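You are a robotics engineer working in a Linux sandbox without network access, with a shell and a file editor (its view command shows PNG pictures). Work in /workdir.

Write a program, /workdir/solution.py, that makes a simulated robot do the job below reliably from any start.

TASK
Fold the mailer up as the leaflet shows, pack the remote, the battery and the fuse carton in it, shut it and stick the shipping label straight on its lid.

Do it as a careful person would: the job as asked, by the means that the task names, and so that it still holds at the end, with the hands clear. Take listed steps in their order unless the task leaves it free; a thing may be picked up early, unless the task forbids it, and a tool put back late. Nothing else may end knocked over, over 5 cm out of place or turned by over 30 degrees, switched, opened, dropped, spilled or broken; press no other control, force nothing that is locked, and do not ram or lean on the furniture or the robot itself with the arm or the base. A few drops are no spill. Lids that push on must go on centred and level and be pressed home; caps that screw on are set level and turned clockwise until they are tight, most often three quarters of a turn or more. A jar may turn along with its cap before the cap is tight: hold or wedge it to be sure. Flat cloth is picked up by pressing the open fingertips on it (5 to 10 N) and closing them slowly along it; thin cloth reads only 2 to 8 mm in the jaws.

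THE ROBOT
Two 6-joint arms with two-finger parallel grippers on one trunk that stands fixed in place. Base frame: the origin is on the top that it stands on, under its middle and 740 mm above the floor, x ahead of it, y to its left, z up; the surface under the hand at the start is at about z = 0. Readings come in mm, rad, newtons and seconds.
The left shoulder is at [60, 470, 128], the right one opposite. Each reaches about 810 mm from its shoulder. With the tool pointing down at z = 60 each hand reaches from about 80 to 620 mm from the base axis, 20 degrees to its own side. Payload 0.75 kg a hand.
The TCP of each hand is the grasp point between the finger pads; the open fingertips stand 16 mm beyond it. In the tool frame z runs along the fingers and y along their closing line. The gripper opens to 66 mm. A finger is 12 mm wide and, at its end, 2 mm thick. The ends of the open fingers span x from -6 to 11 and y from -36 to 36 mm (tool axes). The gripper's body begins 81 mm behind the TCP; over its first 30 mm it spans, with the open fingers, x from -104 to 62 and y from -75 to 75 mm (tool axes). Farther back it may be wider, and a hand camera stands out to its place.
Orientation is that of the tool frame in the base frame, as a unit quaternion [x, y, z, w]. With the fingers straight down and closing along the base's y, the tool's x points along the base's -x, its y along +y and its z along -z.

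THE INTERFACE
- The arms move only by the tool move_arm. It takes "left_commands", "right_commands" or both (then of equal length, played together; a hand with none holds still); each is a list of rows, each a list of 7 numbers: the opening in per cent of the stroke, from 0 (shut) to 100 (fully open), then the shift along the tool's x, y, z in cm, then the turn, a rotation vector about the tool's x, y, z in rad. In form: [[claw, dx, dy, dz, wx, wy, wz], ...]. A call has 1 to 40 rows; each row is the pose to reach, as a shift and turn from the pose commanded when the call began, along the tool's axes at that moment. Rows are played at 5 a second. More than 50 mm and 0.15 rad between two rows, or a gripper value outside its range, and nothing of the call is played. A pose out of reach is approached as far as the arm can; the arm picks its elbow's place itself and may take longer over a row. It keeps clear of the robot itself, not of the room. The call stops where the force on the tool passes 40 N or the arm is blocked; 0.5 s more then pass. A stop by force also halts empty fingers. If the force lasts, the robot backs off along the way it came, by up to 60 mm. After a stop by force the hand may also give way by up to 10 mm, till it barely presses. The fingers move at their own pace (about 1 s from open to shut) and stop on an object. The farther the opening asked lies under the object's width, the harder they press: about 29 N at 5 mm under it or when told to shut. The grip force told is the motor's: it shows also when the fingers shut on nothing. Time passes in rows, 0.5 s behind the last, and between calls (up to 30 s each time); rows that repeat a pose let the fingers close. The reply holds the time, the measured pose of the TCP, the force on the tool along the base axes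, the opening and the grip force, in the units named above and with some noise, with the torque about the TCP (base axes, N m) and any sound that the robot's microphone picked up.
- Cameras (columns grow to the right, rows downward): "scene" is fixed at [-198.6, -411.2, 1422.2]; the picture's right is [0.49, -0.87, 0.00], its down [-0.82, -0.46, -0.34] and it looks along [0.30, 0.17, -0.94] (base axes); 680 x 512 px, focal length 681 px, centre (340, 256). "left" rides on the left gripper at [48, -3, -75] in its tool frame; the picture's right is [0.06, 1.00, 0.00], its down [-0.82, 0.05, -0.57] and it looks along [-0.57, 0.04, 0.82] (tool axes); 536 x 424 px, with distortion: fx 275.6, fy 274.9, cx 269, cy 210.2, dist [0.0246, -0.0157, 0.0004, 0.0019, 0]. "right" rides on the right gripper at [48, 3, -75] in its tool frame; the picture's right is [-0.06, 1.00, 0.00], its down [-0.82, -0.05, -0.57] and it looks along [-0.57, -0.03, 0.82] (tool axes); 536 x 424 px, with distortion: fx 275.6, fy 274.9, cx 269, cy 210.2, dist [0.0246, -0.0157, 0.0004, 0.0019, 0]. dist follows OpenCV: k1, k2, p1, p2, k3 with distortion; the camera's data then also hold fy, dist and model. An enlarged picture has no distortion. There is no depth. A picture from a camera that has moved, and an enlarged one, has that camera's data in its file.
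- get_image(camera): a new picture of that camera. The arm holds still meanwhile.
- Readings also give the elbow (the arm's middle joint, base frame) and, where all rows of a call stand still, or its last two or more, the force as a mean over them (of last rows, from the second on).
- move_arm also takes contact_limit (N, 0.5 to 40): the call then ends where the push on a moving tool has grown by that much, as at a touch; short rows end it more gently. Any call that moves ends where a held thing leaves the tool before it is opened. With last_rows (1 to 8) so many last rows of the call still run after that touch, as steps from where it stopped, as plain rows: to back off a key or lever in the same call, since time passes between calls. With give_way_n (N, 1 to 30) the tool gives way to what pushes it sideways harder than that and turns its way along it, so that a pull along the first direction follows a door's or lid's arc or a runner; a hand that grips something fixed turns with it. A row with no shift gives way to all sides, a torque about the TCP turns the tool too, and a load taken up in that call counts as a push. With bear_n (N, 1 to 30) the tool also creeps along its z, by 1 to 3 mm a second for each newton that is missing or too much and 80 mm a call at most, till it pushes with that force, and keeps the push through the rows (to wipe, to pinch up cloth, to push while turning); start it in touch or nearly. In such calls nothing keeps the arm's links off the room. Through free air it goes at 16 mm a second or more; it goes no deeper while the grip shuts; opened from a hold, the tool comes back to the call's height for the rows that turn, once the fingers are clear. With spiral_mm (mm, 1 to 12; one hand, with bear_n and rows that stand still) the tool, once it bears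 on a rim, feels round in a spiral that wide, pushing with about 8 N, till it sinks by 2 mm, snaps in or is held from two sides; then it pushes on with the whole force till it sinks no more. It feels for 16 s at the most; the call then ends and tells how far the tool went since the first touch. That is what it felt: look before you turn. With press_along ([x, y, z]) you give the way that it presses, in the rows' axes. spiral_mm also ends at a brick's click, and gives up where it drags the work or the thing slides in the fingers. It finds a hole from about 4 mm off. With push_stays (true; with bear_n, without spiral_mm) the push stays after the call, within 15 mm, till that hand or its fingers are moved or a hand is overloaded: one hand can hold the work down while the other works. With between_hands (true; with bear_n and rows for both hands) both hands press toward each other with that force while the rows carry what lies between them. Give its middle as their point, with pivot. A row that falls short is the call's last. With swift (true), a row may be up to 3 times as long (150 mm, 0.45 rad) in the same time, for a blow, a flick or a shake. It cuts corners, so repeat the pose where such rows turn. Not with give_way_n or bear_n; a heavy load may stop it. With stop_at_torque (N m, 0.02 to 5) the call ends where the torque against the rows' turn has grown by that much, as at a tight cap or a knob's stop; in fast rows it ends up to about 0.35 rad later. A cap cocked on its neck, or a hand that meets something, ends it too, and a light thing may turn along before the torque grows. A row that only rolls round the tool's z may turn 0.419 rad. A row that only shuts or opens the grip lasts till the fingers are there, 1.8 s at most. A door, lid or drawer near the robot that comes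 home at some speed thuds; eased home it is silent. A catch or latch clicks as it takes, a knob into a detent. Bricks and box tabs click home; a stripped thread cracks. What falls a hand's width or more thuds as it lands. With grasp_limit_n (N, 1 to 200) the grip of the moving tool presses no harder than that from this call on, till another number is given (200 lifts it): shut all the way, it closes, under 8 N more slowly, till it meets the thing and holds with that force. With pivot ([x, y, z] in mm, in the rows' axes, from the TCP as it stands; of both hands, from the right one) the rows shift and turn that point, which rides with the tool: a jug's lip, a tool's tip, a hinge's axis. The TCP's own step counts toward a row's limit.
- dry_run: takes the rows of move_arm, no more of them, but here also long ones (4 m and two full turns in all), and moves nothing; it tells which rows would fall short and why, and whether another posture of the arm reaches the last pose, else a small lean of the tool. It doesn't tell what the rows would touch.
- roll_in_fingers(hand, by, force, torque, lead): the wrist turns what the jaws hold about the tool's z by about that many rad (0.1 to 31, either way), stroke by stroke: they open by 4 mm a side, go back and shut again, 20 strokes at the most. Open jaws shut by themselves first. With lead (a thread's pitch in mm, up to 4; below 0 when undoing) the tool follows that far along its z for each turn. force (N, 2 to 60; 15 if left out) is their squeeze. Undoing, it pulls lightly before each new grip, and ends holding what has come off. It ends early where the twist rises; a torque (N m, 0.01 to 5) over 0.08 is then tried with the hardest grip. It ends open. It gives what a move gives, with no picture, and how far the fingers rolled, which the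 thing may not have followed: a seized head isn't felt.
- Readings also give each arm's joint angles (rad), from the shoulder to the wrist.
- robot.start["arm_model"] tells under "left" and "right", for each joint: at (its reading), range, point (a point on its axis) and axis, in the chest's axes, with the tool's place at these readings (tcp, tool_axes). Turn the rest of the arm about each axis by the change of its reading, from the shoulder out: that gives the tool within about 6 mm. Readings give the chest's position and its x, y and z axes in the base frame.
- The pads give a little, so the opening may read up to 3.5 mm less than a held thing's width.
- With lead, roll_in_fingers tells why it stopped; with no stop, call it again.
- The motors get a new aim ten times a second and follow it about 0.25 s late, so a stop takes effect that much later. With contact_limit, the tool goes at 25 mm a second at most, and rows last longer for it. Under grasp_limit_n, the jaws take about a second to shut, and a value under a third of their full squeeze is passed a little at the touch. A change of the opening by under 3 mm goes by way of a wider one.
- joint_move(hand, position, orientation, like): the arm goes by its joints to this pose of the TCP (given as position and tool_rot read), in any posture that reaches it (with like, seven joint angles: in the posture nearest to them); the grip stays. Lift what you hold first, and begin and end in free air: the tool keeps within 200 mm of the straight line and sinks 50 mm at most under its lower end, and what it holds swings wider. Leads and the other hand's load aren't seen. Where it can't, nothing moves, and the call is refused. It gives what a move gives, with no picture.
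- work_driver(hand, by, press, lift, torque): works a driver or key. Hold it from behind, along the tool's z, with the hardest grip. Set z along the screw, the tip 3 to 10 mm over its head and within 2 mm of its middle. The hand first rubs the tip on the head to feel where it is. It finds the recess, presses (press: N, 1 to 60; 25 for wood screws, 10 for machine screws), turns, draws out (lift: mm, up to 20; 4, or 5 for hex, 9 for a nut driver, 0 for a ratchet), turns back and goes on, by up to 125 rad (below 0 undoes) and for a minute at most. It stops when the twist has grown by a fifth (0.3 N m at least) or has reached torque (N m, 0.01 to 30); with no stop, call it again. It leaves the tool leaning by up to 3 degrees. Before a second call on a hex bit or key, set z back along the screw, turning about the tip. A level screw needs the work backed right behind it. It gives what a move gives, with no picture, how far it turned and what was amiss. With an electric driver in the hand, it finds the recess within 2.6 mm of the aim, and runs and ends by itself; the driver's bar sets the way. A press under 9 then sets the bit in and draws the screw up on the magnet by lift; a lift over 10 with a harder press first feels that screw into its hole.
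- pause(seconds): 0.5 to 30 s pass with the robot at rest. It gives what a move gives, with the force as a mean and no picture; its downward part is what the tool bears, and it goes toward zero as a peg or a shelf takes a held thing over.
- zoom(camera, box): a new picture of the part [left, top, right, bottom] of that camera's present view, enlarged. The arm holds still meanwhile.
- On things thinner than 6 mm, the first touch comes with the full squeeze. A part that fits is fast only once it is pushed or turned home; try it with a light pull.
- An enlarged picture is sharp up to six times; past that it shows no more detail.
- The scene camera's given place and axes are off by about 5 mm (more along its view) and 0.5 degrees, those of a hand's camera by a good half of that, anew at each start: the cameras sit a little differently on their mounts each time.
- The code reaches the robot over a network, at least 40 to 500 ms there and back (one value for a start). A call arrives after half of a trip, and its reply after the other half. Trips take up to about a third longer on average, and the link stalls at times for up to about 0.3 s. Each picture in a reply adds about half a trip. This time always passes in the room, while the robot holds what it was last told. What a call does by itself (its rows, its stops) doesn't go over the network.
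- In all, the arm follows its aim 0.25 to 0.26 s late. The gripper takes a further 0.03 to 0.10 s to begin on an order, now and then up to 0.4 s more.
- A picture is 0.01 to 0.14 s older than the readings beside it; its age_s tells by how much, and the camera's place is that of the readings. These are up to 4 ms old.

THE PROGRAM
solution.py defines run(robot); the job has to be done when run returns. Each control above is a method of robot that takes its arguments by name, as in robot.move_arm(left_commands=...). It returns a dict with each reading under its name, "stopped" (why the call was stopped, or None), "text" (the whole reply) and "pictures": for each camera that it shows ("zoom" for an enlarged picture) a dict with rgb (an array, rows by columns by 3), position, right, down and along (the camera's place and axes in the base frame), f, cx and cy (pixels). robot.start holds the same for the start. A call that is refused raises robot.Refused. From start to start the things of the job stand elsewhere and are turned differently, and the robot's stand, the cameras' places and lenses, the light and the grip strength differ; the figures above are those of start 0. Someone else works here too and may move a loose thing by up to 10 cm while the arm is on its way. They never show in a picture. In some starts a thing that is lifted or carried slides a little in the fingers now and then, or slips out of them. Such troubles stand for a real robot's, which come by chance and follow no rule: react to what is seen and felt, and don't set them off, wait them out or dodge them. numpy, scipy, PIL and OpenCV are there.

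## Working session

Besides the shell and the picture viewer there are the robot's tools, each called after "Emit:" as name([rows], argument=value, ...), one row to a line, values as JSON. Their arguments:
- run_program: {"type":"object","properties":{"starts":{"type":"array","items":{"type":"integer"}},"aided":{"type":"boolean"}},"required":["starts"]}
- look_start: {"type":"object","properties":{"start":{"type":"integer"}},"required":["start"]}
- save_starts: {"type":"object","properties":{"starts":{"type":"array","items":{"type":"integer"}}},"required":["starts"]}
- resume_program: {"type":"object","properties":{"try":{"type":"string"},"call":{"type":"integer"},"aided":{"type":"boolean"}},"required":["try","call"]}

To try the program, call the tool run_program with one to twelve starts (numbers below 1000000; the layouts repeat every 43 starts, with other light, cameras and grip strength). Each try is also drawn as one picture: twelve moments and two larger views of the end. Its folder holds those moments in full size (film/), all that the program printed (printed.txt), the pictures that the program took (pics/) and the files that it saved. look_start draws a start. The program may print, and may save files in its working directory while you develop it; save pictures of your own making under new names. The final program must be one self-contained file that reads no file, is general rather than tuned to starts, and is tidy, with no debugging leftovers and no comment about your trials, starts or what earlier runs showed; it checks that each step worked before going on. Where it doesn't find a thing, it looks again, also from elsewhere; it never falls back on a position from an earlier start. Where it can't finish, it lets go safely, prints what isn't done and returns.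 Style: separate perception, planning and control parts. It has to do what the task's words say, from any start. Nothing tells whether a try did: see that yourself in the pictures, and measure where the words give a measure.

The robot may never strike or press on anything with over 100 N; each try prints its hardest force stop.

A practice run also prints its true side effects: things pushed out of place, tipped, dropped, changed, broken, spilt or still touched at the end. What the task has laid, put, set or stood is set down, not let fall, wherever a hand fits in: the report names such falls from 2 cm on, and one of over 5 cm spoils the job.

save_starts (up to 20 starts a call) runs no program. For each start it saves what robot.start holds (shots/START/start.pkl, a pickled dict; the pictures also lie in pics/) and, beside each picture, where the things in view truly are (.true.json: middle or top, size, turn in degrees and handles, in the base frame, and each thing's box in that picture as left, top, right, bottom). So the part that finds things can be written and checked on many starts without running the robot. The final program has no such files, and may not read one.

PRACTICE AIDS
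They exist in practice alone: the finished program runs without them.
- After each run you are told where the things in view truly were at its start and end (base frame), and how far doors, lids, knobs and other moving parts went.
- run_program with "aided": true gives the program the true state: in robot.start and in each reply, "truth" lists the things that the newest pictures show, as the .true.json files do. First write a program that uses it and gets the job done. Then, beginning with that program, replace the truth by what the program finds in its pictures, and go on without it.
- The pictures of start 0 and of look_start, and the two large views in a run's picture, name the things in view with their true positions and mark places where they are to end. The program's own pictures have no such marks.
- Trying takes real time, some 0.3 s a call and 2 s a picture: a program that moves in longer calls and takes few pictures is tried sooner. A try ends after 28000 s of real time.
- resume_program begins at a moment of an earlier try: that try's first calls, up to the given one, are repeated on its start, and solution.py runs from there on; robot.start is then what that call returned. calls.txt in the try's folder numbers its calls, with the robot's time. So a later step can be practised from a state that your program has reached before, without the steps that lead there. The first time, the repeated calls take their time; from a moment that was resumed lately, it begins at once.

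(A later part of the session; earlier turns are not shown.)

```bash
cd /workdir && cat src/25_mailer.py src/30_planning.py
```

```text
# ---- The mailer as it folds: its die line, hinged at the creases, is matched to the pictures
CREASES = list(PANELS)[1:]
FOLD_RANGE = {'front': (-4, 110), 'back': (-4, 110), 'lid': (-30, 110)}
SLIDES = np.eye(3, 3 + len(CREASES)) * vec(1, 1, 0.4)[:, None]
SURE = 0.04


class Sheet:
    """The die line's corners and edges, for a state: the pose (x, y, degrees) followed by the creases' angles."""
    MIDDLE = 350

    def __init__(self):
        outlines = [np.array([(u, v, CARD / 2) for u, v in panel[3]]) for panel in PANELS.values()]
        rims = [along_edges(outline, 7, 4) for outline in outlines]
        self.corners, self.splits = np.concatenate(outlines), np.cumsum([len(outline) for outline in outlines])[:-1]
        self.points, self.directions = (np.concatenate(part) for part in zip(*rims))
        self.corner_panel = np.repeat(np.arange(len(PANELS)), [len(outline) for outline in outlines])
        self.panel = np.repeat(np.arange(len(PANELS)), [len(points) for points, _ in rims])
        self.outward = np.cross(self.directions, UP)
        self.chart = np.full((2 * self.MIDDLE + 1,) * 2, -1, 'i2')
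        for i, outline in enumerate(outlines):
            cv2.fillPoly(self.chart, [(outline[:, :2] + self.MIDDLE).round().astype('i4')], i)
        self.parents = np.array([-2] + [list(PANELS).index(PANELS[name][0]) for name in CREASES])
        beside = self.panel_at(self.points + 1.4 * self.outward)
        self.hinge = np.where(self.parents[self.panel] == beside, self.panel, beside * (beside > 0) * (self.parents[beside] == self.panel))

    def panel_at(self, flat):
        cells = np.clip(flat[..., :2] + self.MIDDLE + 0.5, 0, 2 * self.MIDDLE).astype(int)
        return self.chart[cells[..., 1], cells[..., 0]]

    def frames(self, state):
        frames = [on_table(state[0], state[1], state[2] * DEG)]
        for name, parent, angle in zip(CREASES, self.parents[1:], state[3:]):
            frames.append(frames[parent] @ crease(name, angle))
        return np.array([f.R for f in frames]), np.array([f.p for f in frames])

    @staticmethod
    def placed(frames, flat, panel):
        return np.einsum('nij,nj->ni', frames[0][panel], flat) + frames[1][panel]

    def edges(self, view, state, frames):
        """The edge points that a view should show, as they lie flat, and their numbers."""
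        R, p = frames
        eyes = np.einsum('ki,kij->kj', view.frame.p - p, R)
        to_eye = eyes[self.panel] - self.points
        flat = self.points - np.outer(np.sign(to_eye[:, 2] * (to_eye * self.outward).sum(1)), UP * CARD / 2)
        some = np.flatnonzero((self.hinge == 0) | (np.abs(state[2 + self.hinge]) > 25))
        points = self.placed(frames, flat[some], self.panel[some])
        rays = (points - view.frame.p) @ R
        share = (CARD / 2 - eyes[:, 2:]) / (rays[..., 2] + 1e-9)
        crossed = self.panel_at(eyes[:, None] + rays * share[..., None]) == np.arange(len(R))[:, None]
        some = some[~(crossed & (share > 0) & (share < 0.98)).any(0)]
        return flat[some], some


SHEET = Sheet()


class Evidence:
    """What one view says for or against a state of the mailer."""
    WAYS = 8

    def __init__(self, view):
        self.view = view
        self.votes = (np.where(view.card, 1, -1) * view.free).astype('f4')
        table = cv2.findNonZero(cv2.erode(view.table.astype('u1'), np.ones((15, 15))))
        self.over_table = table is not None and cv2.fillConvexPoly(0 * view.free, cv2.convexHull(table), 1) > 0
        layers = np.log(view.rgb[..., 0] + 15), 2.5 * view.hue
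        gx, gy = (np.array([cv2.Sobel(layer, -1, *order, scale=1 / 8) for layer in layers]) for order in ((1, 0), (0, 1)))
        self.edginess = []
        for angle in np.arange(self.WAYS) * np.pi / self.WAYS:
            across, along = (np.abs(gy * np.cos(a) - gx * np.sin(a)) for a in (angle, angle + np.pi / 2))
            strength = np.clip((across - along).max(0) / 0.03 - 0.3, 0, 1).astype('f4')
            self.edginess.append(np.pad((cv2.GaussianBlur(cv2.dilate(strength, np.ones((3, 3))), (0, 0), 1) - 0.45) * view.free, 1))
        self.edginess = np.array(self.edginess)

    def covered(self, frames):
        covered = np.zeros(self.votes.shape, 'u1')
        at = np.clip(self.view.project(SHEET.placed(frames, SHEET.corners, SHEET.corner_panel)), -3000, 3000)
        for polygon in np.split((at * 16).astype('i4'), SHEET.splits):
            cv2.fillPoly(covered, [polygon], 1, shift=4)
        return covered

    def overlap(self, frames):
        covered = self.covered(frames)
        return cv2.mean(self.votes, covered)[0] * cv2.countNonZero(covered)

    def mismatch(self, frames):
        covered = self.covered(frames)
        wrong = np.where(covered, self.view.table & (self.votes < 0), self.over_table & (self.votes > 0))
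        return (cv2.erode(wrong.astype('u1'), np.ones((3, 3))).sum() + 50) / ((covered * self.votes > 0).sum() + 50)

    def edge_match(self, state, frames):
        flat, some = SHEET.edges(self.view, state, frames)
        at, ahead = (self.view.project(SHEET.placed(frames, flat + step * SHEET.directions[some], SHEET.panel[some])) for step in (0, 7))
        run = (ahead - at) @ (1, 1j)
        ways = np.round(np.angle(run) / np.pi * self.WAYS).astype(int) % self.WAYS
        x, y = np.clip(at + 1.5, 0, vec(*self.edginess.shape[:0:-1]) - 1).astype(int).T
        _, cell, crowd = np.unique((x // 6 * 200 + y // 6) * self.WAYS + ways, return_inverse=True, return_counts=True)
        return (self.edginess[ways, y, x] * np.minimum(np.abs(run), 7 / crowd[cell])).sum()

    def snapped(self, state, frames, reach):
        """Edge points as they lie flat, their panels, where an edge shows near each, its normal and its weight."""
        flat, some = SHEET.edges(self.view, state, frames)
        panel, turned = SHEET.panel[some], (frames[0], 0 * frames[1])
        at, normal = edge_normals(self.view, SHEET.placed(frames, flat, panel),
                                  *(SHEET.placed(turned, v[some], panel) for v in (SHEET.directions, SHEET.outward)))
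        offsets = np.arange(-reach - 1.5, reach + 1.6, 0.5)
        levels = np.array([self.view.sample(layer, at[:, None] + offsets[None, :, None] * normal[:, None])
                           for layer in (self.view.rgb[..., 0], 2 * self.view.redness)])
        steps = np.nan_to_num(np.abs(levels[..., 4:] - levels[..., :-4]).sum(0) / (levels[0].mean(1)[:, None] + 15))
        strength, offset = peaks(steps * (1 - 0.3 * (offsets[2:-2] / reach) ** 2), offsets[2:-2])
        found = (strength > 0.08) & (np.abs(offset) < reach)
        weight = np.minimum(strength / 0.3, 1) * np.where(SHEET.hinge[some], 0.5, 1)
        return [part[found] for part in (flat, panel, at + offset[:, None] * normal, normal, weight)]


def state_of(mailer):
    return vec(*mailer.frame.p[:2], mailer.frame.yaw / DEG, *(mailer.angles[name] for name in CREASES))


class MailerFit:
    """Finds the state that the views show, leaning to what was expected or to what was before."""

    def __init__(self, views, expected, before):
        self.evidence, self.expected, self.before = [Evidence(view) for view in views], state_of(expected), state_of(before)
        fast = [name for hand in HANDS if ('latched', hand) in expected.done for name in as_seen_by(hand, LATCHED)]
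        self.loose = [name for name in CREASES if name not in fast]
        self.free = np.array([True] * 3 + [name in self.loose for name in CREASES])
        self.before = np.where(self.free, self.before, self.expected)

    def score(self, state, edges=True):
        frames = SHEET.frames(state)
        surprise = np.minimum(np.abs(state - self.expected), np.abs(state - self.before) + 10)[3:]
        return sum(e.overlap(frames) / 8 + (edges and e.edge_match(state, frames)) for e in self.evidence) - 8 * np.log1p(surprise / 8).sum()

    def climb(self, state, moves, sizes, edges=True):
        best = self.score(state, edges)
        for size in sizes:
            for move in (size * s * move for move in moves for s in (1, -1)):
                while (score := self.score(state + move, edges)) > best:
                    best, state = score, state + move
        return state

    def scan(self, state, names, grid):
        tried = np.tile(state, (len(grid) + 1, 1))
        tried[1:, [3 + CREASES.index(name) for name in names]] = np.reshape(grid, (len(grid), -1))
        moves = [self.move({name: 1}) for name in names]
        found = self.climb(max(tried[1:], key=self.score), moves, (4, 2))
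        return max(found, self.climb(state, moves, [2]), key=self.score)

    @staticmethod
    def move(angles):
        return vec(0, 0, 0, *(angles.get(name, 0) for name in CREASES))

    def refine(self, state, reaches):
        moves = np.eye(len(state))[self.free]
        for reach in reaches:
            pairs = [(e.view, *e.snapped(state, SHEET.frames(state), reach)) for e in self.evidence]

            def misfit(change):
                frames = SHEET.frames(state + change @ moves)
                return np.concatenate([((view.project(SHEET.placed(frames, flat, panel)) - seen) * normal).sum(1) * weight
                                       for view, flat, panel, seen, normal, weight in pairs] + [change * 0.25])

            state = state + least_squares(misfit, np.zeros(len(moves)), x_scale=100, loss='cauchy', f_scale=reach / 4, max_nfev=4).x @ moves
        return state

    def sweep(self, state):
        """Tries each crease through its whole range."""
        for name in self.loose:
            if name == 'lid' and state[3 + CREASES.index(name)] > 20:
                state = self.scan(state, ('lid', 'tuck'), list(product(range(0, 101, 10), range(0, 121, 20))))
            if name[0] == 'outer':
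                grid = [(outer, 0.4 * curl, 0.6 * curl) for outer, curl in product(range(0, 91, 10), range(0, 181, 30))]
                state = self.scan(state, [(part, name[1]) for part in ('outer', 'rim', 'inner')], grid)
            elif name[0] != 'rim':
                state = self.scan(state, [name], np.arange(*FOLD_RANGE.get(name, (-32, 130)), 8))
        return state

    def doubt(self, state):
        """The share of the mailer's picture that the state gets wrong."""
        return max(e.mismatch(SHEET.frames(state)) for e in self.evidence)

    def sway(self, state):
        """The move of the floor that leaves the tops of the standing walls where they are."""
        return rot_z(state[2] * DEG)[:2, 1] @ SLIDES[:2] + self.move({'front': -0.8, 'back': 0.8, 'lid': -0.8})

    def settle(self, state):
        for _ in range(5):
            start = self.climb(state, SLIDES, (16, 8, 8, 4, 4, 2), False)
            state = self.refine(self.climb(self.sweep(start), [self.sway(start), *SLIDES], (16, 8, 4, 2, 1)), (6, 4, 3))
            if np.abs(state - start)[:3].max() < 4 and np.abs(state - start).max() < 10:
                break
        return state

    def solve(self):
        found = []
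        for start in [self.expected] + [self.before + shift @ SLIDES[:2] for shift in ((0, 0), (0, 45), (0, -45))]:
            found.append(self.settle(start))
            if self.doubt(found[-1]) < SURE:
                break
        return max(found, key=self.score)


def fit_mailer(views, expected, before):
    """The mailer as the views show it, and the share of its picture that this leaves unexplained."""
    fit = MailerFit(views, expected, before)
    x, y, yaw, *angles = state = fit.solve()
    return expected.changed(on_table(x, y, yaw * DEG), zip(CREASES, angles)), fit.doubt(state)


# ======================================================================
# Planning: ways for the hands, and the room that they need
# ======================================================================
JOINT_LOW, JOINT_HIGH = vec(-3.0, -1.7, -3.0, -2.95, 0.2, -2.95), vec(3.0, 1.2, 2.95, 2.95, 2.15, 2.95)
REACH = 600
AMPLE = 14  # mm to spare beyond which more is no better
FAST = 235
DOWN = np.diag([1., -1, -1])
MIRROR = vec(-1, 1, 1)


class Way:
    """A point on a hand's way: its frame, the opening in mm, and the force in N to push with."""

    def __init__(self, frame, opening, push=(0, 0, 0)):
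        self.frame, self.opening, self.push = frame, opening, vec(*push)

    def but(self, up=0, opening=None, push=(0, 0, 0)):
        return Way(self.frame.shifted(UP * up), self.opening if opening is None else opening, push)

    def placed(self, frame):
        return Way(frame @ self.frame, self.opening, frame.R @ self.push)

    def on_side_of(self, hand):
        if hand == 'right':
            return self
        return Way(Frame(self.frame.p * MIRROR, MIRROR[:, None] * self.frame.R * (1, -1, 1)), self.opening, self.push * MIRROR)

    def points(self):
        return self.frame(np.concatenate([GRIPPER_WIRE, *both_fingers(FINGER_WIRE, self.opening)]))


def hand_axes(lean, camera):
    """The axes of a hand that leans toward (x, y) by so many degrees, with its camera on the side of this bearing."""
    return rot(vec(-lean[1], lean[0], 0) * DEG) @ rot_z(camera * DEG) @ DOWN


def way(point, lean=(0, 0), camera=0, opening=0, finger=(0, 0), push=(0, 0, 0)):
    """The way that puts the middle of the fingertips at a point, or else the tip that lies toward `finger`."""
    R = hand_axes(lean, camera)
    return Way(Frame(vec(*point) - R[:, 1] * np.sign(R[:2, 1] @ finger) * opening / 2, R), opening, push)


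HOME = way((230, 15, 250), (10, 0), 0, STROKE)
BESIDE = way((170, -70, 150), (10, -4), 0, 40)


class Plan:
    """A step's moves in the mailer's frame. The worker's and the helper's ways each have +u on their own side."""

    def __init__(self, hand):
        self.hand, self.moves, self.result, self.done = hand, [], {}, set()
        self.worker = self.helper = HOME

    def go(self, worker=(), helper=(), brace=0, **how):
        """Adds a move. With `brace`, the helper leans against that share of the worker's push."""
        if brace:
            helper = [self.helper.but(push=self.helper.push * UP + brace * w.push * (1, -1, 0)) for w in worker]
        self.worker, self.helper = [self.worker, *worker][-1], [self.helper, *helper][-1]
        ways = {hand: [w.on_side_of(hand) for w in ways]
                for hand, ways in ((self.hand, worker), (OTHER[self.hand], helper)) if ways}
        self.moves.append((ways, how))

    def hold(self, spot, force):
        """The helper, from above this spot, pins it down."""
        self.go(helper=[spot.but(12)], learn=0.4)
        self.go(helper=[spot.but(push=-UP * force * share) for share in (0, 0.5, 1)], speed=50)

    def leave(self, worker=(), helper=()):
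        self.go([*worker, HOME], [*helper, HOME], speed=FAST)

    def expect(self, angles):
        self.result.update(as_seen_by(self.hand, angles))

    def ways(self):
        return {hand: [w for ways, _ in self.moves for w in ways.get(hand, ())] for hand in HANDS}


def pose_of(frame):
    return vec(*frame.p[:2], frame.yaw)


def carried(points, poses):
    """The points as each pose (x, y, yaw) on the table carries them."""
    flat = (points[:, 0] + 1j * points[:, 1]) * np.exp(1j * poses[:, 2:]) + poses[:, :1] + 1j * poses[:, 1:2]
    return np.stack(np.broadcast_arrays(flat.real, flat.imag, points[:, 2]), -1)


def undersides(points, cell=12):
    """Of the points over each small square of the table, the lowest."""
    points = points[points[:, 2].argsort()]
    return points[np.unique((points[:, :2] // cell) @ (1, 1000), return_index=True)[1]]


def swept(ways):
    return undersides(np.concatenate([w.points() for some in ways.values() for w in some]))


def reach_slack(ways, poses=np.zeros((1, 3))):
    """For each pose of the ways' frame, about how many mm the arms have to spare in reach and joint range."""
    slack = np.full(len(poses), np.inf)
    for hand, some in ways.items():
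        frames = [w.frame @ Frame(-TIP) for w in some]
        tcp = Frame(carried(np.array([f.p for f in frames]), poses), rot_z(poses[:, 2:]) @ np.array([f.R for f in frames]))
        q, wrist = inverse(hand, tcp), tcp.p - tcp.R[..., 2] * WRIST_TO_TCP - SHOULDER[hand]
        slack = np.min([slack, REACH - np.linalg.norm(wrist, axis=-1).max(1),
                        150 * np.minimum(q - JOINT_LOW, JOINT_HIGH - q).min((1, 2))], 0)
    return slack


class Room:
    """What stands on the table: for each thing its height and every place's distance from it."""
    MARGIN = 12

    def __init__(self, things=()):
        self.things = dict(things)

    def adding(self, name, covered, height):
        outside, inside = (cv2.distanceTransform(mask.astype('u1'), cv2.DIST_L2, 5) for mask in (~covered, covered))
        return Room({**self.things, name: (height, (np.minimum(outside, 1000) - inside) * MAP_STEP)})

    def without(self, *names):
        return Room({name: thing for name, thing in self.things.items() if name not in names})

    def only(self, *names):
        return Room({name: self.things[name] for name in names if name in self.things})

    def gaps(self, points):
        cells = np.moveaxis(map_cells(points), -1, 0)[::-1]
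        gaps = np.full(points.shape[:-1], 500.0)
        for height, distance in self.things.values():
            near = points[..., 2] < height + 60
            found = map_coordinates(distance, cells[:, near], order=1, mode='nearest')
            gaps[near] = np.minimum(gaps[near], np.maximum(found, points[near][:, 2] - height))
        return gaps

    def slack(self, ways, poses=np.zeros((1, 3)), also=np.zeros((0, 3))):
        """For each pose of the ways' frame, the mm to spare for the arms, and for further points that go along."""
        gaps = self.gaps(carried(undersides(np.r_[swept(ways), also]), poses)).min(1)
        return np.minimum(gaps - self.MARGIN, reach_slack(ways, poses))


def fixtures(clear, mailer, items, label):
    """The room without the loose things: whatever is neither clear table nor one of them counts as tall."""
    bases = [SHOULDER[hand] for hand in HANDS]
    known = clear | map_area(mailer.frame(SLABS['blank'].points), 25) | map_area(feeder_outline(label), 40) | map_discs(bases, 175)
    for name, frame in items.items():
        known |= map_area(frame(rectangle(ITEMS[name])), 30)
    tall = cv2.morphologyEx((~known).astype('u1'), cv2.MORPH_OPEN, np.ones((7, 7))) > 0
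    room = Room().adding('tall', tall | map_discs([np.zeros(3)], 50), 1000)
    return room.adding('plates', map_discs(bases, 125), 25).adding('bases', map_discs(bases, 100), 200)


def furnish(room, items, label):
    room = room.adding('feeder', map_area(feeder_outline(label)) | map_area(label(rectangle(LABEL))), FEEDER[2])
    for name, frame in items.items():
        room = room.adding(name, map_area(frame(rectangle(ITEMS[name]))), ITEMS[name][2])
    return room


# ---- Where the mailer should stand, and how it gets there
BEST_STATION = vec(300, 0, -90 * DEG)
STATIONS = BEST_STATION + corners(np.arange(-60, 61, 15), np.arange(-165, 166, 15), np.arange(-35, 36, 7) * DEG)


def coming_steps(mailer, count=9):
    """For each of the next steps, the ways to choose from, and points on the mailer as it should be by then."""
    for later in range(count):
        plans = next_plans(mailer)
        if later and next_step(mailer)[0] is break_side:
            del plans[1:]
        if plans:
            yield [plan.ways() for plan in plans], mailer.points()
            mailer = mailer.changed(None, plans[0].result, plans[0].done)


def best_station(room, steps):
    """The pose with room for the first of the steps and, as far as can be, for those after it."""
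    poses = STATIONS
    score = -np.linalg.norm((poses - BEST_STATION) * (1, 1, 300), axis=1) / 40
    for later, (choices, points) in enumerate(steps):
        slack = np.minimum(np.max([room.slack(ways, poses, points) for ways in choices], 0), AMPLE)
        if later:
            score += 0.8 ** later * (np.maximum(slack, 0) + 20 * (slack > 3))
        else:
            good = slack > slack.max() - 8
            poses, score = poses[good], (score + 2 * slack)[good]
    return poses[score.argmax()]


def slide_path(room, mailer, goal):
    """Poses that take the mailer to the goal, well clear of what is fixed and if possible of the items."""
    start, middle = pose_of(mailer.frame), vec(0, 50, 0)
    points = undersides(mailer.points(), 20) - middle
    fixed, loose = room.without(*ITEMS), room.only(*ITEMS)
    turn, tries = wrap(goal[2] - start[2]), []
    for by in [turn] + [turn - np.sign(turn) * 2 * np.pi] * int(abs(turn) > 2):
        ends = np.array([start, (*goal[:2], start[2] + by)])
        ends[:, :2] = carried(middle[None], ends)[:, 0, :2]
        share = np.linspace(0, 1, 12 + int(abs(by) * 9))
        waves = np.sin(np.pi * share[:, None] * np.arange(1, 6))

        def path(x):
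            return np.linspace(*ends, len(share)) + waves @ x.reshape(-1, 3) / (1, 1, 250)

        def misfit(x):
            moved = carried(points, path(x))
            return np.r_[np.maximum(30 - fixed.gaps(moved).min(1), 0), 0.1 * np.maximum(30 - loose.gaps(moved).min(1), 0),
                         0.2 * (np.diff(path(x), axis=0) * (1, 1, 250)).ravel()]

        fit = least_squares(misfit, np.zeros(15), x_scale=30, max_nfev=20)
        tries.append((fit.cost, path(fit.x)))
    poses = min(tries, key=lambda t: t[0])[1]
    return np.c_[carried(-middle[None], poses)[:, 0, :2], poses[:, 2]]


# Inner corners of the flat mailer: where a fingertip is set down, and where it then lodges.
NOOKS = {'behind': ((164, 75, 0), (153.5, 64.5, 0)), 'before': ((164, -75, 0), (153.5, -64.5, 0)),
         'tuck': ((101, 254, 0), (90, 246, 0)), 'thumb': ((0, -137, 0), (0, -123, 0))}
NOOK_PAIRS = [('behind', 'before'), ('tuck', 'before'), ('behind', 'thumb'), ('tuck', 'thumb')]


def arms_apart(tips):
    """For rows of places of both hands, how far each is from the other arm, seen from above."""
    gaps = []
    for hand in HANDS:
        arm, to = ((tips[h] - SHOULDER[hand])[:, :2] for h in (hand, OTHER[hand]))
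        share = np.clip((arm * to).sum(1) / (arm * arm).sum(1), 0, 1)
        gaps.append(np.linalg.norm(to - arm * share[:, None], axis=1))
    return np.min(gaps, 0)


def run_length(slack):
    """The last index up to which there is room, and the least slack till then."""
    end = np.argmax(np.r_[slack, -1] < 0) - 1
    return end, slack[:end + 1].min(initial=AMPLE)


def nook_posture(room, hand, track):
    """The axes in which a hand can follow a nook farthest, and its slack along the track."""
    options = []
    x, y, _ = SHOULDER[hand] - track[:12, 1].mean(0)
    # A fingertip that is pushed outward over the table digs in when it is near its shoulder.
    outward = (track[:, 1] - SHOULDER[hand])[:, :2] @ (1, 1j)
    heading = np.diff(np.r_[track[:1, 0], track[:, 1]], axis=0)[:, :2] @ (1, 1j)
    glide = np.abs(outward) - 305 * np.cos(np.angle(heading / outward))
    for lean, veer, camera in product((16, 5), (0, -35, 35), (90, -90)):
        bearing = np.arctan2(y, x) / DEG + veer
        tip = way((0, 0, 0), rot_z(bearing * DEG)[:2, 0] * lean, bearing + camera)
        slack = np.min([glide, *(room.slack({hand: [tip]}, track[:, lodged]) for lodged in (0, 1))], 0)
        options.append((run_length(slack), tip.frame.R, slack))
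    return max(options, key=lambda option: option[0])[1:]


def cage(room, path):
    """How far along the path two fingertips in facing nooks can take the flat mailer, and the moves for that."""
    tracks = {(nook, s): carried(np.array(NOOKS[nook]) * (s, 1, 1), path) for nook, s in product(NOOKS, (1, -1))}
    postures = {(hand, nook): nook_posture(room, hand, tracks[nook]) for hand, nook in product(HANDS, tracks)}

    def merit(nooks):
        apart = arms_apart({hand: tracks[nook][:, 1] for hand, nook in nooks.items()})
        return run_length(np.min([apart - 195, *(postures[pair][1] for pair in nooks.items())], 0))

    def tip(hand, i, lodged, push=(0, 0, 0)):
        return Way(Frame(tracks[nooks[hand]][i, lodged], postures[hand, nooks[hand]][0]), 0, push)

    def entering(hand):
        outside, lodged = tracks[nooks[hand]][0]
        drag = 4.3 * unit(lodged - outside) - 5 * UP
        return ([tip(hand, 0, 0).but(up) for up in (7, 3, 1)] + [tip(hand, 0, 0, -3 * UP)]
                + [tip(hand, 0, 0, drag), tip(hand, 0, 1, drag), pressing(hand, 0)])

    def pressing(hand, i):
        own, other = (tracks[nooks[h]][:, 1] for h in (hand, OTHER[hand]))
        return tip(hand, i, 1, 3.5 * unit(other[i] - own[i]) + 4.7 * unit(np.gradient(own, axis=0)[i]) * (0 < i < end) - 5 * UP)

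    nooks = max((dict(zip(hands, zip(pair, (s, -s)))) for pair, s, hands in product(NOOK_PAIRS, (1, -1), (HANDS, HANDS[::-1]))), key=merit)
    end = merit(nooks)[0]
    return end, [({hand: [tip(hand, 0, 0).but(130)] for hand in HANDS}, dict(speed=FAST, by_joints=True)),
                 ({hand: [tip(hand, 0, 0).but(16)] for hand in HANDS}, dict(speed=FAST, learn=0.4)),
                 ({hand: entering(hand) for hand in HANDS}, dict(speed=35)),
                 ({hand: [pressing(hand, i) for i in range(1, end + 1)] for hand in HANDS}, dict(speed=90)),
                 ({hand: [tip(hand, end, 1).but(up) for up in (0, 3, 8, 130)] for hand in HANDS}, {})]


def tow(room, mailer, path):
    """The path's end, and the moves that take the mailer there by its standing front wall."""
    options = []
    for hand in HANDS:
        def grip(i, angle, up, opening):
            return wall_grip(angle, 40).but(up, opening).on_side_of(hand).placed(on_table(*path[i]))

        front, aside = mailer.angles['front'], BESIDE.on_side_of(hand)
        moves = [([aside.placed(mailer.frame), grip(0, front, 45, 40), grip(0, front, 0, 40)], dict(speed=FAST, learn=0.3)),
                 ([grip(0, 88, 0, 20)], {}), ([grip(0, 88, 0, 0)], {}),
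                 ([grip(i, 88, 1, 0) for i in range(len(path))], dict(speed=80, turn=0.25)),
                 ([grip(-1, 88, 0, 30)], {}), ([grip(-1, 88, 45, 30), aside.placed(on_table(*path[-1]))], dict(speed=FAST))]
        options.append((room.slack({hand: [w for ways, _ in moves for w in ways]})[0], [({hand: ways}, how) for ways, how in moves]))
    return len(path) - 1, max(options, key=lambda option: option[0])[1]
```

```bash
cd /workdir && cat src/33_steps.py
```

```text
# ---- The folds. Card springs back by nearly half, so each crease is taken far past its final angle and held there.
OUTER, RIM, INNER, WING = ('outer', 1), ('rim', 1), ('inner', 1), ('wing', 1)
LATCHED = {OUTER: 90, RIM: 87, INNER: 93, ('front ear', 1): 90, ('back ear', 1): 90}
# The least angles at which a fold counts as made.
WALL_UP, WALL_STILL_UP, EAR_IN, SIDE_UP, WING_IN, TUCK_BENT = 68, 56, 70, 78, 82, 48
BACKWARD = (0, -1)


def touch(panel, point, angles, force=(0, 0, 0), **hand):
    """The way to a point of a panel, with a push; both are given as for the panel lying flat."""
    frame = panel_frame(panel, angles)
    return way(frame(point), push=frame.R @ force, **hand)


def wall_grip(angle, u):
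    return touch('front', (u, -109, CARD / 2), {'front': angle}, lean=(8, 0))


def raise_front(plan, angles):
    """Pins the floor, pries the front wall's edge off the table by friction, then gets under it and folds it over."""
    pin, edge = way((-50, 32, 2.5), (30, 30), -90), vec(50, -129.5, 0)
    pry = dict(lean=(0, -10), opening=STROKE, finger=BACKWARD)

    def under(angle, force=0, opening=STROKE):
        return touch('front', (50, -115, 0), {'front': angle}, UP * force, lean=(0, -22), opening=opening, finger=BACKWARD)

    plan.go([way((50, -138, 100), **pry)], [way((110, 20, 110), (20, 22), -90), pin.but(45)], speed=FAST)
    plan.hold(pin, 27)
    if angles['front'] < 14:
        plan.go([way(edge + (0, -6, z), **pry) for z in (20, 10)], learn=0.4)
        plan.go([way(edge + (0, v, 0), push=(0, force, -5), **pry) for v, force in ((-6, 0), (0, 0), (1, 18))], brace=0.4, speed=30)
        plan.go([touch('front', edge + (0, 1, 0.2), {'front': a}, (0, 18, 4.5 * min(1, a / 12)), **pry)
                 for a in (1.4, 5, *np.linspace(10, 55, 6))], brace=0.4, speed=50)
        plan.go([touch('front', edge - (0, 14, 0), {'front': 55}, **pry)], brace=0.4, speed=80)
    plan.go([way((50, -138, z), (0, -22), 0, STROKE, BACKWARD) for z in (55, 6)])
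    plan.go([under(6)] + [under(a, min(5.5, a / 10), np.interp(a, (60, 100), (66, 36))) for a in np.linspace(25, 140, 7)]
            + [under(149, 6.5, 34)], brace=0.5, speed=80, wait=6)
    plan.go([under(a, 0, 40) for a in (128, 110, 93, 75)], brace=0.5)
    plan.expect({'front': 84})
    plan.leave([plan.worker.but(50)], [pin, pin.but(95), way((130, 20, 150), (20, 22), -90)])


def raise_back(plan, angles):
    """Breaks the back crease by lifting the floor at the front wall, then folds wall and lid over by a wing."""
    pin, side_pin = way((60, 100, 2.5), (30, 5), -90), way((222, 10, 2.5), (22, 0), 0, STROKE)
    hook = dict(lean=(22, 18), camera=-20, opening=STROKE, finger=(0.34, 0.94))

    def grip(lift, opening, out=48):
        hinge = Frame((0, 59, CARD / 2), rot_x(-lift * DEG))
        point = hinge(panel_frame('front', angles)((45, -59 - out, CARD / 2)) - hinge.p)
        return way(point, (8, angles['front'] - 90 + lift), 0, opening, push=UP * min(lift / 6, 2.3))

    def under(angle, force=0):
        return touch(WING, (100, 215, 0), {'back': angle}, UP * force, **hook)

    if angles['back'] < 12:
        plan.go([grip(0, 40, 110), grip(0, 40)], [pin.but(110), pin.but(25)], speed=FAST)
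        plan.hold(pin, 20)
        plan.go([grip(0, 0)])
        plan.go([grip(a, 0) for a in (10, 20, 32, 45)], speed=80, wait=1.5)
        plan.go([grip(30, 0), grip(20, 0).but()])
        plan.go(helper=[pin, pin.but(4), pin.but(40), side_pin.but(70)])
        plan.go([grip(10, 0).but(), grip(0, 0)], speed=60)
        plan.hold(side_pin, 25)
        plan.go([grip(0, 40)])
        plan.go([grip(0, 40, 100)])
    else:
        plan.go(helper=[side_pin.but(100)], speed=FAST)
        plan.hold(side_pin, 25)
        plan.go([way((200, 200, 130), **hook)])
    start = max(angles['back'] - 12, 8)
    plan.go([way((125, 215, 115), **hook), way((110, 246, 95), **hook), way((110, 246, 15), **hook)])
    plan.go([under(start)] + [under(a, min(2, a / 25)) for a in np.linspace(start + 17, 151, 10)], brace=0.5, speed=120, wait=6)
    plan.go([under(a) for a in (135, 115, 95, 75)], brace=0.5)
    plan.expect({'back': 82})
    plan.leave([way((195, 105, 190), **hook)], [side_pin, side_pin.but(30)])


def fold_ears(plan, angles):
    """Pins the floor, with the hand keeping the lid back, and pushes this side's ears in with shut fingers."""
    pin, aside = way((40, 25, 2.5), (10, 10), 90), way((190, -20, 130), (22, -5), 60)
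    over, low = way((45, -15, 100), (10, -5), 90), way((40, -8, 25), (10, 0), 90)
    between = way((185, -10, 110), (30, 0), 10)
    plan.go([between] * 3, [aside, over, low], speed=FAST)
    plan.hold(pin, 25)
    for wall, end, postures in (('back', 1, ((40, 30, 28), (0, -7, -8), (20, 37, 40))),
                                ('front', -1, ((0, 19, 27), (-25, -16, -2), (0, 50, 42)))):
        ear = wall + ' ear', 1

        def behind(angle, out=None, height=20 + 4 * end, force=0):
            point = (95 + (out or np.interp(angle, (0, 60), (50, 43))), end * (59 + height), -4)
            *lean, camera = (np.interp(angle, (0, 50, 90), some) for some in postures)
            slope = 64 if wall == 'back' else np.interp(angle, (0, 20, 90, 120), (angles[wall], 82, 80, 68))
            return touch(ear, point, {ear: angle, wall: slope}, UP * force, lean=lean, camera=camera)

        if angles[ear] < EAR_IN:
            start = min(angles[ear], 40) - 28
            plan.go([behind(start + 50, 80, 88), behind(start, 72, 88), behind(start, 58, 70), behind(start, 54)], learn=0.3)
            plan.go([behind(a, force=2.3 * (a > 10)) for a in np.linspace(start + 28, 142, 9)], brace=0.5, speed=70, wait=3)
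            plan.go([behind(a) for a in (125, 106, 86, 65)] + [behind(50, 65, 40), behind(40, 75, 88)], brace=0.5, speed=100)
            plan.expect({ear: 85, wall: min(angles[wall], 70)})
    plan.done.add(('ears', plan.hand))
    plan.leave([between] * 4, [pin, low, over, aside])


def under_side(outer, curl, u, force=0, v=0):
    return touch(INNER, (u, v, 0), {OUTER: outer, RIM: curl / 2, INNER: curl / 2}, UP * force,
                 lean=(22, -8 * min(1, outer / 45)), camera=90, opening=STROKE, finger=(1, 0))


def break_side(plan, angles):
    """The helper lifts the mailer by its front wall, so that the worker gets under the side and bends it up."""
    def grip(up, opening, force=0):
        return wall_grip(88, 26).but(up, opening, -UP * force)

    found = wall_grip(angles['front'], 26)
    plan.go([way((256, -25, z), (20, 0), 90, STROKE, (1, 0)) for z in (130, 70, 8)],
            [BESIDE, found.but(50, 40), found.but(0, 40)], speed=FAST)
    for helper, speed in ((grip(0, 25), 160), (grip(0, 0), 160), (grip(30, 0), 60)):
        plan.go(helper=[helper], speed=speed)
    plan.go([under_side(4, 0, 238, v=-25)], speed=60)
    plan.go([under_side(a, 5, u, force, -25) for a, u, force in ((15, 234, 1), (30, 230, 1.5), (45, 228, 1.5), (60, 228, 1.5))],
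            [grip(15, 0), grip(0, 0, 6), grip(0, 0, 7)], speed=70, wait=0.5)
    plan.go([under_side(40, 0, 228), under_side(16, 0, 234), under_side(14, 0, 262)], [grip(0, 0)])
    plan.go(helper=[grip(0, 30)])
    plan.expect({OUTER: 24, 'front': 84})
    plan.leave([plan.worker.but(60)], [grip(50, 30), BESIDE])


def pull_upright(plan, role, wall, start):
    """One hand pinches a wall's ear and draws it down, so that the wall stands square. Gives the ways to let go."""
    ear, end = (wall + ' ear', 1), 1 if wall == 'back' else -1

    def grip(angle, opening, turned=87):
        return touch(ear, (138, end * 89, CARD / 2), {wall: angle, ear: turned},
                     lean=(1, -15 + end * (83 - angle)), camera=90 + end * (90 - turned), opening=opening)

    plan.go(**{role: [grip(max(start, 80), 34, 82).but(62), grip(start, 34, 82)]})
    plan.go(**{role: [grip(start, 0, 82)]})
    plan.go(**{role: [grip((start + 90) / 2, 0), grip(90.5, 0).but(push=-3 * UP)]}, speed=40)
    return [grip(90, 12), grip(90, 26), grip(88, 26), grip(85, 26).but(62)]


def astride(finger, u, z, lean, opening, inward=0, down=4):
    """A way with the fingers closing across a side wall, given by the outer tip (1), the inner (-1) or their middle."""
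    return way((u, -2, z), (lean, -9), 88, opening, (finger, 0), (-inward, 0, -down))


OFF_SIDE = way((190, -20, 130), (15, -10), 80)


def raise_side(plan, angles):
    """Pins the floor, raises this side and bends its inner wall over the ears, to end astride the outer wall."""
    pin, outer, curl = way((50, -5, 2.5), (8, -5), 90), angles[OUTER], angles[RIM] + angles[INNER]
    if curl > 62:
        rise = [touch(OUTER, (163, -2, -7), {OUTER: a}, lean=np.interp(a, (40, 80), (34, 20)) * vec(1, 0), camera=88,
                      opening=STROKE, finger=(1, 0)) for a in np.linspace(outer - 5, 78, 4)]
        entry = [Way(rise[0].frame.shifted(by), STROKE) for by in ((45, 0, 95), (25, 0, 35), (0, 0, 0))]
    else:
        entry = [under_side(outer - 10, curl - 6, u) for u in (262, 234)]
        entry.insert(0, entry[0].but(max(130 - entry[0].frame.p[2], 0)))
        rise = [under_side(a, curl + 5, u, 1.4) for a, u in ((30, 230), (45, 226), (60, 222), (75, 220)) if a > outer]
        rise += [astride(1, *spot) for spot in ((98, 121, 22, 40, 2, 0), (78, 116, 22, 34, 3, 1), (61, 106, 22, 34, 3, 3),
                                                (53, 90, 22, 30, 2), (52, 80, 22, 30, 1))[int(max(curl, 0) / 20):]]
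        # The inner finger takes over from the outer one.
        rise += [astride(1, 52, 80, 22, 20, 1), astride(1, 52, 80, 20, 8, 1), astride(-1, 46, 84, 10, 8, 1)]
        rise += [astride(-1, 50, 94, 6, opening, 1, 3) for opening in (8, 18, 28, 38, 48, 58, 66)]
    plan.go([OFF_SIDE.but(opening=34)], [OFF_SIDE, pin.but(98)], speed=FAST)
    plan.hold(pin, 25)
    for wall in ('front', 'back'):
        if angles[wall] < 77 and curl <= 62:
            plan.go(pull_upright(plan, 'worker', wall, angles[wall]))
    plan.go(entry[:2], speed=FAST)
    plan.go(entry[2:] + rise, brace=0.5, speed=85)
    plan.go([astride(-1, 52, 80, 20, 66), astride(-1, 50, 78, 19, 56)], brace=0.5, speed=60)
    plan.go(helper=[pin, pin.but(6), way((70, -8, 90), (8, -8), 90)] + [OFF_SIDE] * int(angles['outer', -1] > SIDE_UP))


def latch_side(plan):
    """Pinches the double wall and rocks it, bearing down, till the tabs click in; then presses the rim home."""
    plan.go([astride(0, 95, 27, 4, 0)])
    plan.go([astride(0, 95, 27, 4, 0, down=force) for force in (14, 24)])
    plan.go([astride(0, 95, 27, -12, 0, down=24)], turn=0.3, till_clicks=2)
    for z in (25, 23, 21):
        plan.go([astride(0, 95, z, lean, 0, down=24) for lean in (7, -12)], turn=0.4, till_clicks=2)
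    plan.go([astride(0, 95, 25, -5, 18, down=0)])
    plan.go([astride(0, 95, z, 2, 30, down=0) for z in (25, 92)])
    rim = way((93, -18, 74), (11, -6))
    plan.go([rim.but(14)], learn=0.3)
    plan.go([rim.but(1), rim.but(push=-UP * 15), rim.but(push=-UP * 27)], speed=40, wait=0.4)
    plan.go([rim.but(1), rim.but(30)])


def roll_side(plan, angles):
    """Rolls this side over the ears and latches it. The ears fit under the rim only while their walls stand square."""
    way_out = []
    if angles[OUTER] > SIDE_UP:
        plan.go([OFF_SIDE.but(opening=44)] + [astride(0, 88, z, 4, 44, down=0) for z in (100, 27)], learn=0.3)
    else:
        raise_side(plan, angles)
        if angles['outer', -1] <= SIDE_UP:
            plan.go(helper=pull_upright(plan, 'helper', 'front', np.clip(angles['front'], 78, 85)))
            way_out = pull_upright(plan, 'helper', 'back', 78) + [OFF_SIDE]
        plan.go([astride(-1, *spot) for spot in ((50, 70, 18, 52), (52, 62, 13, 48), (54, 54, 8, 45), (57, 46, 4, 42), (59, 36, 2, 40))], speed=50)
    plan.go([astride(-1, *spot) for spot in ((65, 29, 2, 34), (73, 26, 2, 26), (81, 26, 3, 18), (88, 27, 4, 12))], speed=50)
    latch_side(plan)
    plan.expect({**LATCHED, 'front': 86, 'back': 85})
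    plan.done.add(('latched', plan.hand))
    plan.leave(helper=way_out)


def fold_wing(plan, angles):
    """Pins the floor, pushes this side's wing in with one finger and pinches it against the lid."""
    pin, aside = way((5, -13, 2.5), (2, -8), 90), way((190, -65, 130), (15, -8), 90)
    before = way((15, -65, 100), (2, -8), 90)

    def behind(angle, opening=STROKE, out=47, force=0):
        give = np.interp(angle, (60, 115), (1, 0)) * (force > 0)  # back wall and lid bend forward under the push
        bent = {'back': angles['back'] + (91 - angles['back']) * give, 'lid': angles['lid'] + 12 * give, WING: angle}
        return touch(WING, (87.2 + out, np.interp(angle, (60, 115), (184, 194)), 0), bent, UP * force,
                     lean=(55, 8), opening=opening, finger=BACKWARD)

    start, between = angles[WING], way((220, 10, 150), (25, 8), 0, STROKE)
    plan.go([between, behind(start + 30, out=110)], [aside, before, pin.but(92)], speed=FAST)
    plan.hold(pin, 25)
    plan.go([behind(start - 25, out=90), behind(start - 25, out=54)], learn=0.3)
    plan.go([behind(a, force=3.5 * (a > start)) for a in np.linspace(start, 115, 7)], brace=0.5, speed=70)
    plan.go([behind(a, 48 * np.sin(a * DEG) + 5 + (160 - a) * 0.3) for a in np.linspace(125, 160, 5)], speed=50, wait=1.5)
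    plan.go([behind(140, 50), behind(120), behind(100), behind(80), behind(60, out=70), behind(40, out=110)], brace=0.5, speed=110)
    plan.expect({WING: 91})
    plan.leave([between], [pin, pin.but(92), before, aside])


RIM_PIN = way((95.5, -10, 75), (47, 9), -90)
RIM_APPROACH = [way((200, -20, 140), (25, 8), -90), way((125, -10, 97), (47, 9), -90)]


def on_tuck(rise, tuck, out, lean, force=0, back=90, u=-45):
    """The way to the tuck flap's outer face, for the lid standing `rise` degrees above level."""
    return touch('tuck', (u, 244.5 + out, -1), {'back': back, 'lid': 180 - back - rise, 'tuck': tuck}, UP * force, lean=lean)


def crease_lid(plan, angles):
    """Holds the box by a rim, lays the lid down, bends the tuck flap over the front wall and then on by its edge."""
    def on_edge(rise, tuck, lean, ahead=0):
        edge = panel_frame('tuck', {'back': 90, 'lid': 90 - rise, 'tuck': tuck})((-45, 309.3, 0))
        return way(edge - (0, 22 * np.tan((27 + lean) * DEG) + 1.5 + ahead, 22), (32, lean), push=vec(0, 3.5, -1) * (not ahead))

    start, bent = 180 - angles['back'] - angles['lid'], angles['tuck']
    plan.go([way((220, 80, 220), (25, 10))] + [on_tuck(start + 10, bent, 50, (38, 12), 0, angles['back'], u) for u in (160, 15)],
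            RIM_APPROACH, speed=FAST, learn=0.4)
    plan.hold(RIM_PIN, 26)
    plan.go([on_tuck(rise, bent, np.interp(rise, (0, 90), (42, 50)), (32 + rise / 15, rise / 4 - 10), 2, u=rise * 0.66 - 45)
             for rise in (90, 80, 70, 60, 48, 36, 24, 12, 2) if rise < start + 5], brace=1, speed=80)
    plan.go([on_tuck(rise, max(tuck, bent), 48, (32, -12), 6) for rise, tuck in ((2, 20), (3, 40), (5, 60))], brace=1, speed=50, wait=1.5)
    plan.go([on_tuck(rise, tuck, 48, (32, -5)) for rise, tuck in ((4, 35), (15, 25), (30, 22), (42, 20))], brace=1, speed=120)
    plan.go([on_edge(50, 20, 0, 25), on_edge(34, 28, 8, 20)], brace=1, speed=120)
    plan.go([on_edge(*stage) for stage in ((34, 34, 8), (38, 55, 5), (44, 75, 0), (50, 95, -5), (56, 114, -8))], brace=1, speed=45, wait=1.5)
    plan.go([on_edge(52, 90, -8, 1), on_edge(47, 66, -8, 1), on_edge(47, 60, -10, 20)], brace=1, speed=100)
    plan.expect({'lid': 45, 'tuck': 61})
    plan.leave([way((130, -115, 160), (25, -8))], [RIM_PIN, RIM_PIN.but(15), *RIM_APPROACH[::-1]])


def tuck_in(plan, angles):
    """Holds the box by a rim, folds the tuck flap under and lowers the lid till the flap is behind the front wall."""
    start, bent = 180 - angles['back'] - angles['lid'], angles['tuck']
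    plan.go([on_tuck(start, bent - 25, 50, (32, -10), 0, angles['back'], u) for u in (120, -45)], RIM_APPROACH, speed=FAST, learn=0.3)
    plan.hold(RIM_PIN, 26)
    plan.go([on_tuck(rise, tuck, 46, (32, np.interp(tuck - rise, (30, 85), (-10, -22))), (tuck - bent) / 12, 88)
             for rise, tuck in ((start, bent), (start - 4, 85), (42, 100), (42, 113), (32, 112), (24, 109))], brace=1, speed=45)
    plan.go([on_tuck(23, 85, 42, (32, -22), 0, 88), way((-20, -95, 110), (20, -15))], brace=1)
    plan.expect({'lid': 70, 'tuck': 98})
    plan.leave([way((120, -95, 170), (15, -10))], [RIM_PIN, RIM_PIN.but(15), *RIM_APPROACH[::-1]])


def press_lid(plan, angles):
    """Pushes the lid home."""
    def on_lid(rise, force=0):
        return touch('lid', (0, 229.5, -1), {'back': 88, 'lid': 92 - rise}, UP * force, lean=(15, 0))

    start = 180 - angles['back'] - angles['lid']
    plan.go([on_lid(start + 12).but(20), on_lid(start + 8)], RIM_APPROACH, speed=FAST)
    plan.hold(RIM_PIN, 20)
    plan.go([on_lid(rise) for rise in np.linspace(start, 3, 3)], speed=60)
    plan.go([on_lid(-1, 10)], wait=2)
    plan.expect({'lid': 181 - angles['back'], 'tuck': 86})
    plan.leave([on_lid(0), on_lid(0).but(50)], [RIM_PIN, RIM_PIN.but(15), *RIM_APPROACH[::-1]])


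def tuck_is_in(angles):
    """Whether the tuck flap's edge is behind the front wall and below its top."""
    edge = panel_frame('front', angles).local(panel_frame('tuck', angles)((0, 309.3, CARD / 2)))
    return edge[1] > -130 and edge[2] > 0


def next_step(mailer):
    """The leaflet's first step that is still to do and the hands that may do it; None once the mailer is shut."""
    angles = mailer.angles
    open_sides = [hand for hand in HANDS if ('latched', hand) not in mailer.done]
    for wall, step in (('front', raise_front), ('back', raise_back)):
        ears_out = max(angles[wall + ' ear', s] for s in (1, -1)) < 30
        if len(open_sides) == 2 and ears_out and angles[wall] < WALL_UP:
            return step, HANDS
    for hand in open_sides:
        least = EAR_IN - 12 * (('ears', hand) in mailer.done)
        if min(angles[ear, SIDE[hand]] for ear in ('front ear', 'back ear')) < least and angles['outer', SIDE[hand]] < 14:
            return fold_ears, [hand]
    if open_sides:
        raised = [hand for hand in open_sides if angles['outer', SIDE[hand]] >= 14]
        return (roll_side, raised) if raised else (break_side, open_sides)
    for hand in HANDS:
        if angles['wing', SIDE[hand]] < WING_IN and angles['lid'] < 30:
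            return fold_wing, [hand]
    if not tuck_is_in(angles):
        return (tuck_in if angles['tuck'] > TUCK_BENT else crease_lid), HANDS
    return (press_lid, HANDS) if angles['back'] + angles['lid'] < 177 else (None, ())


def next_plans(mailer):
    step, hands = next_step(mailer)
    plans = [Plan(hand) for hand in hands]
    for plan in plans:
        step(plan, as_seen_by(plan.hand, mailer.angles))
    return plans
```

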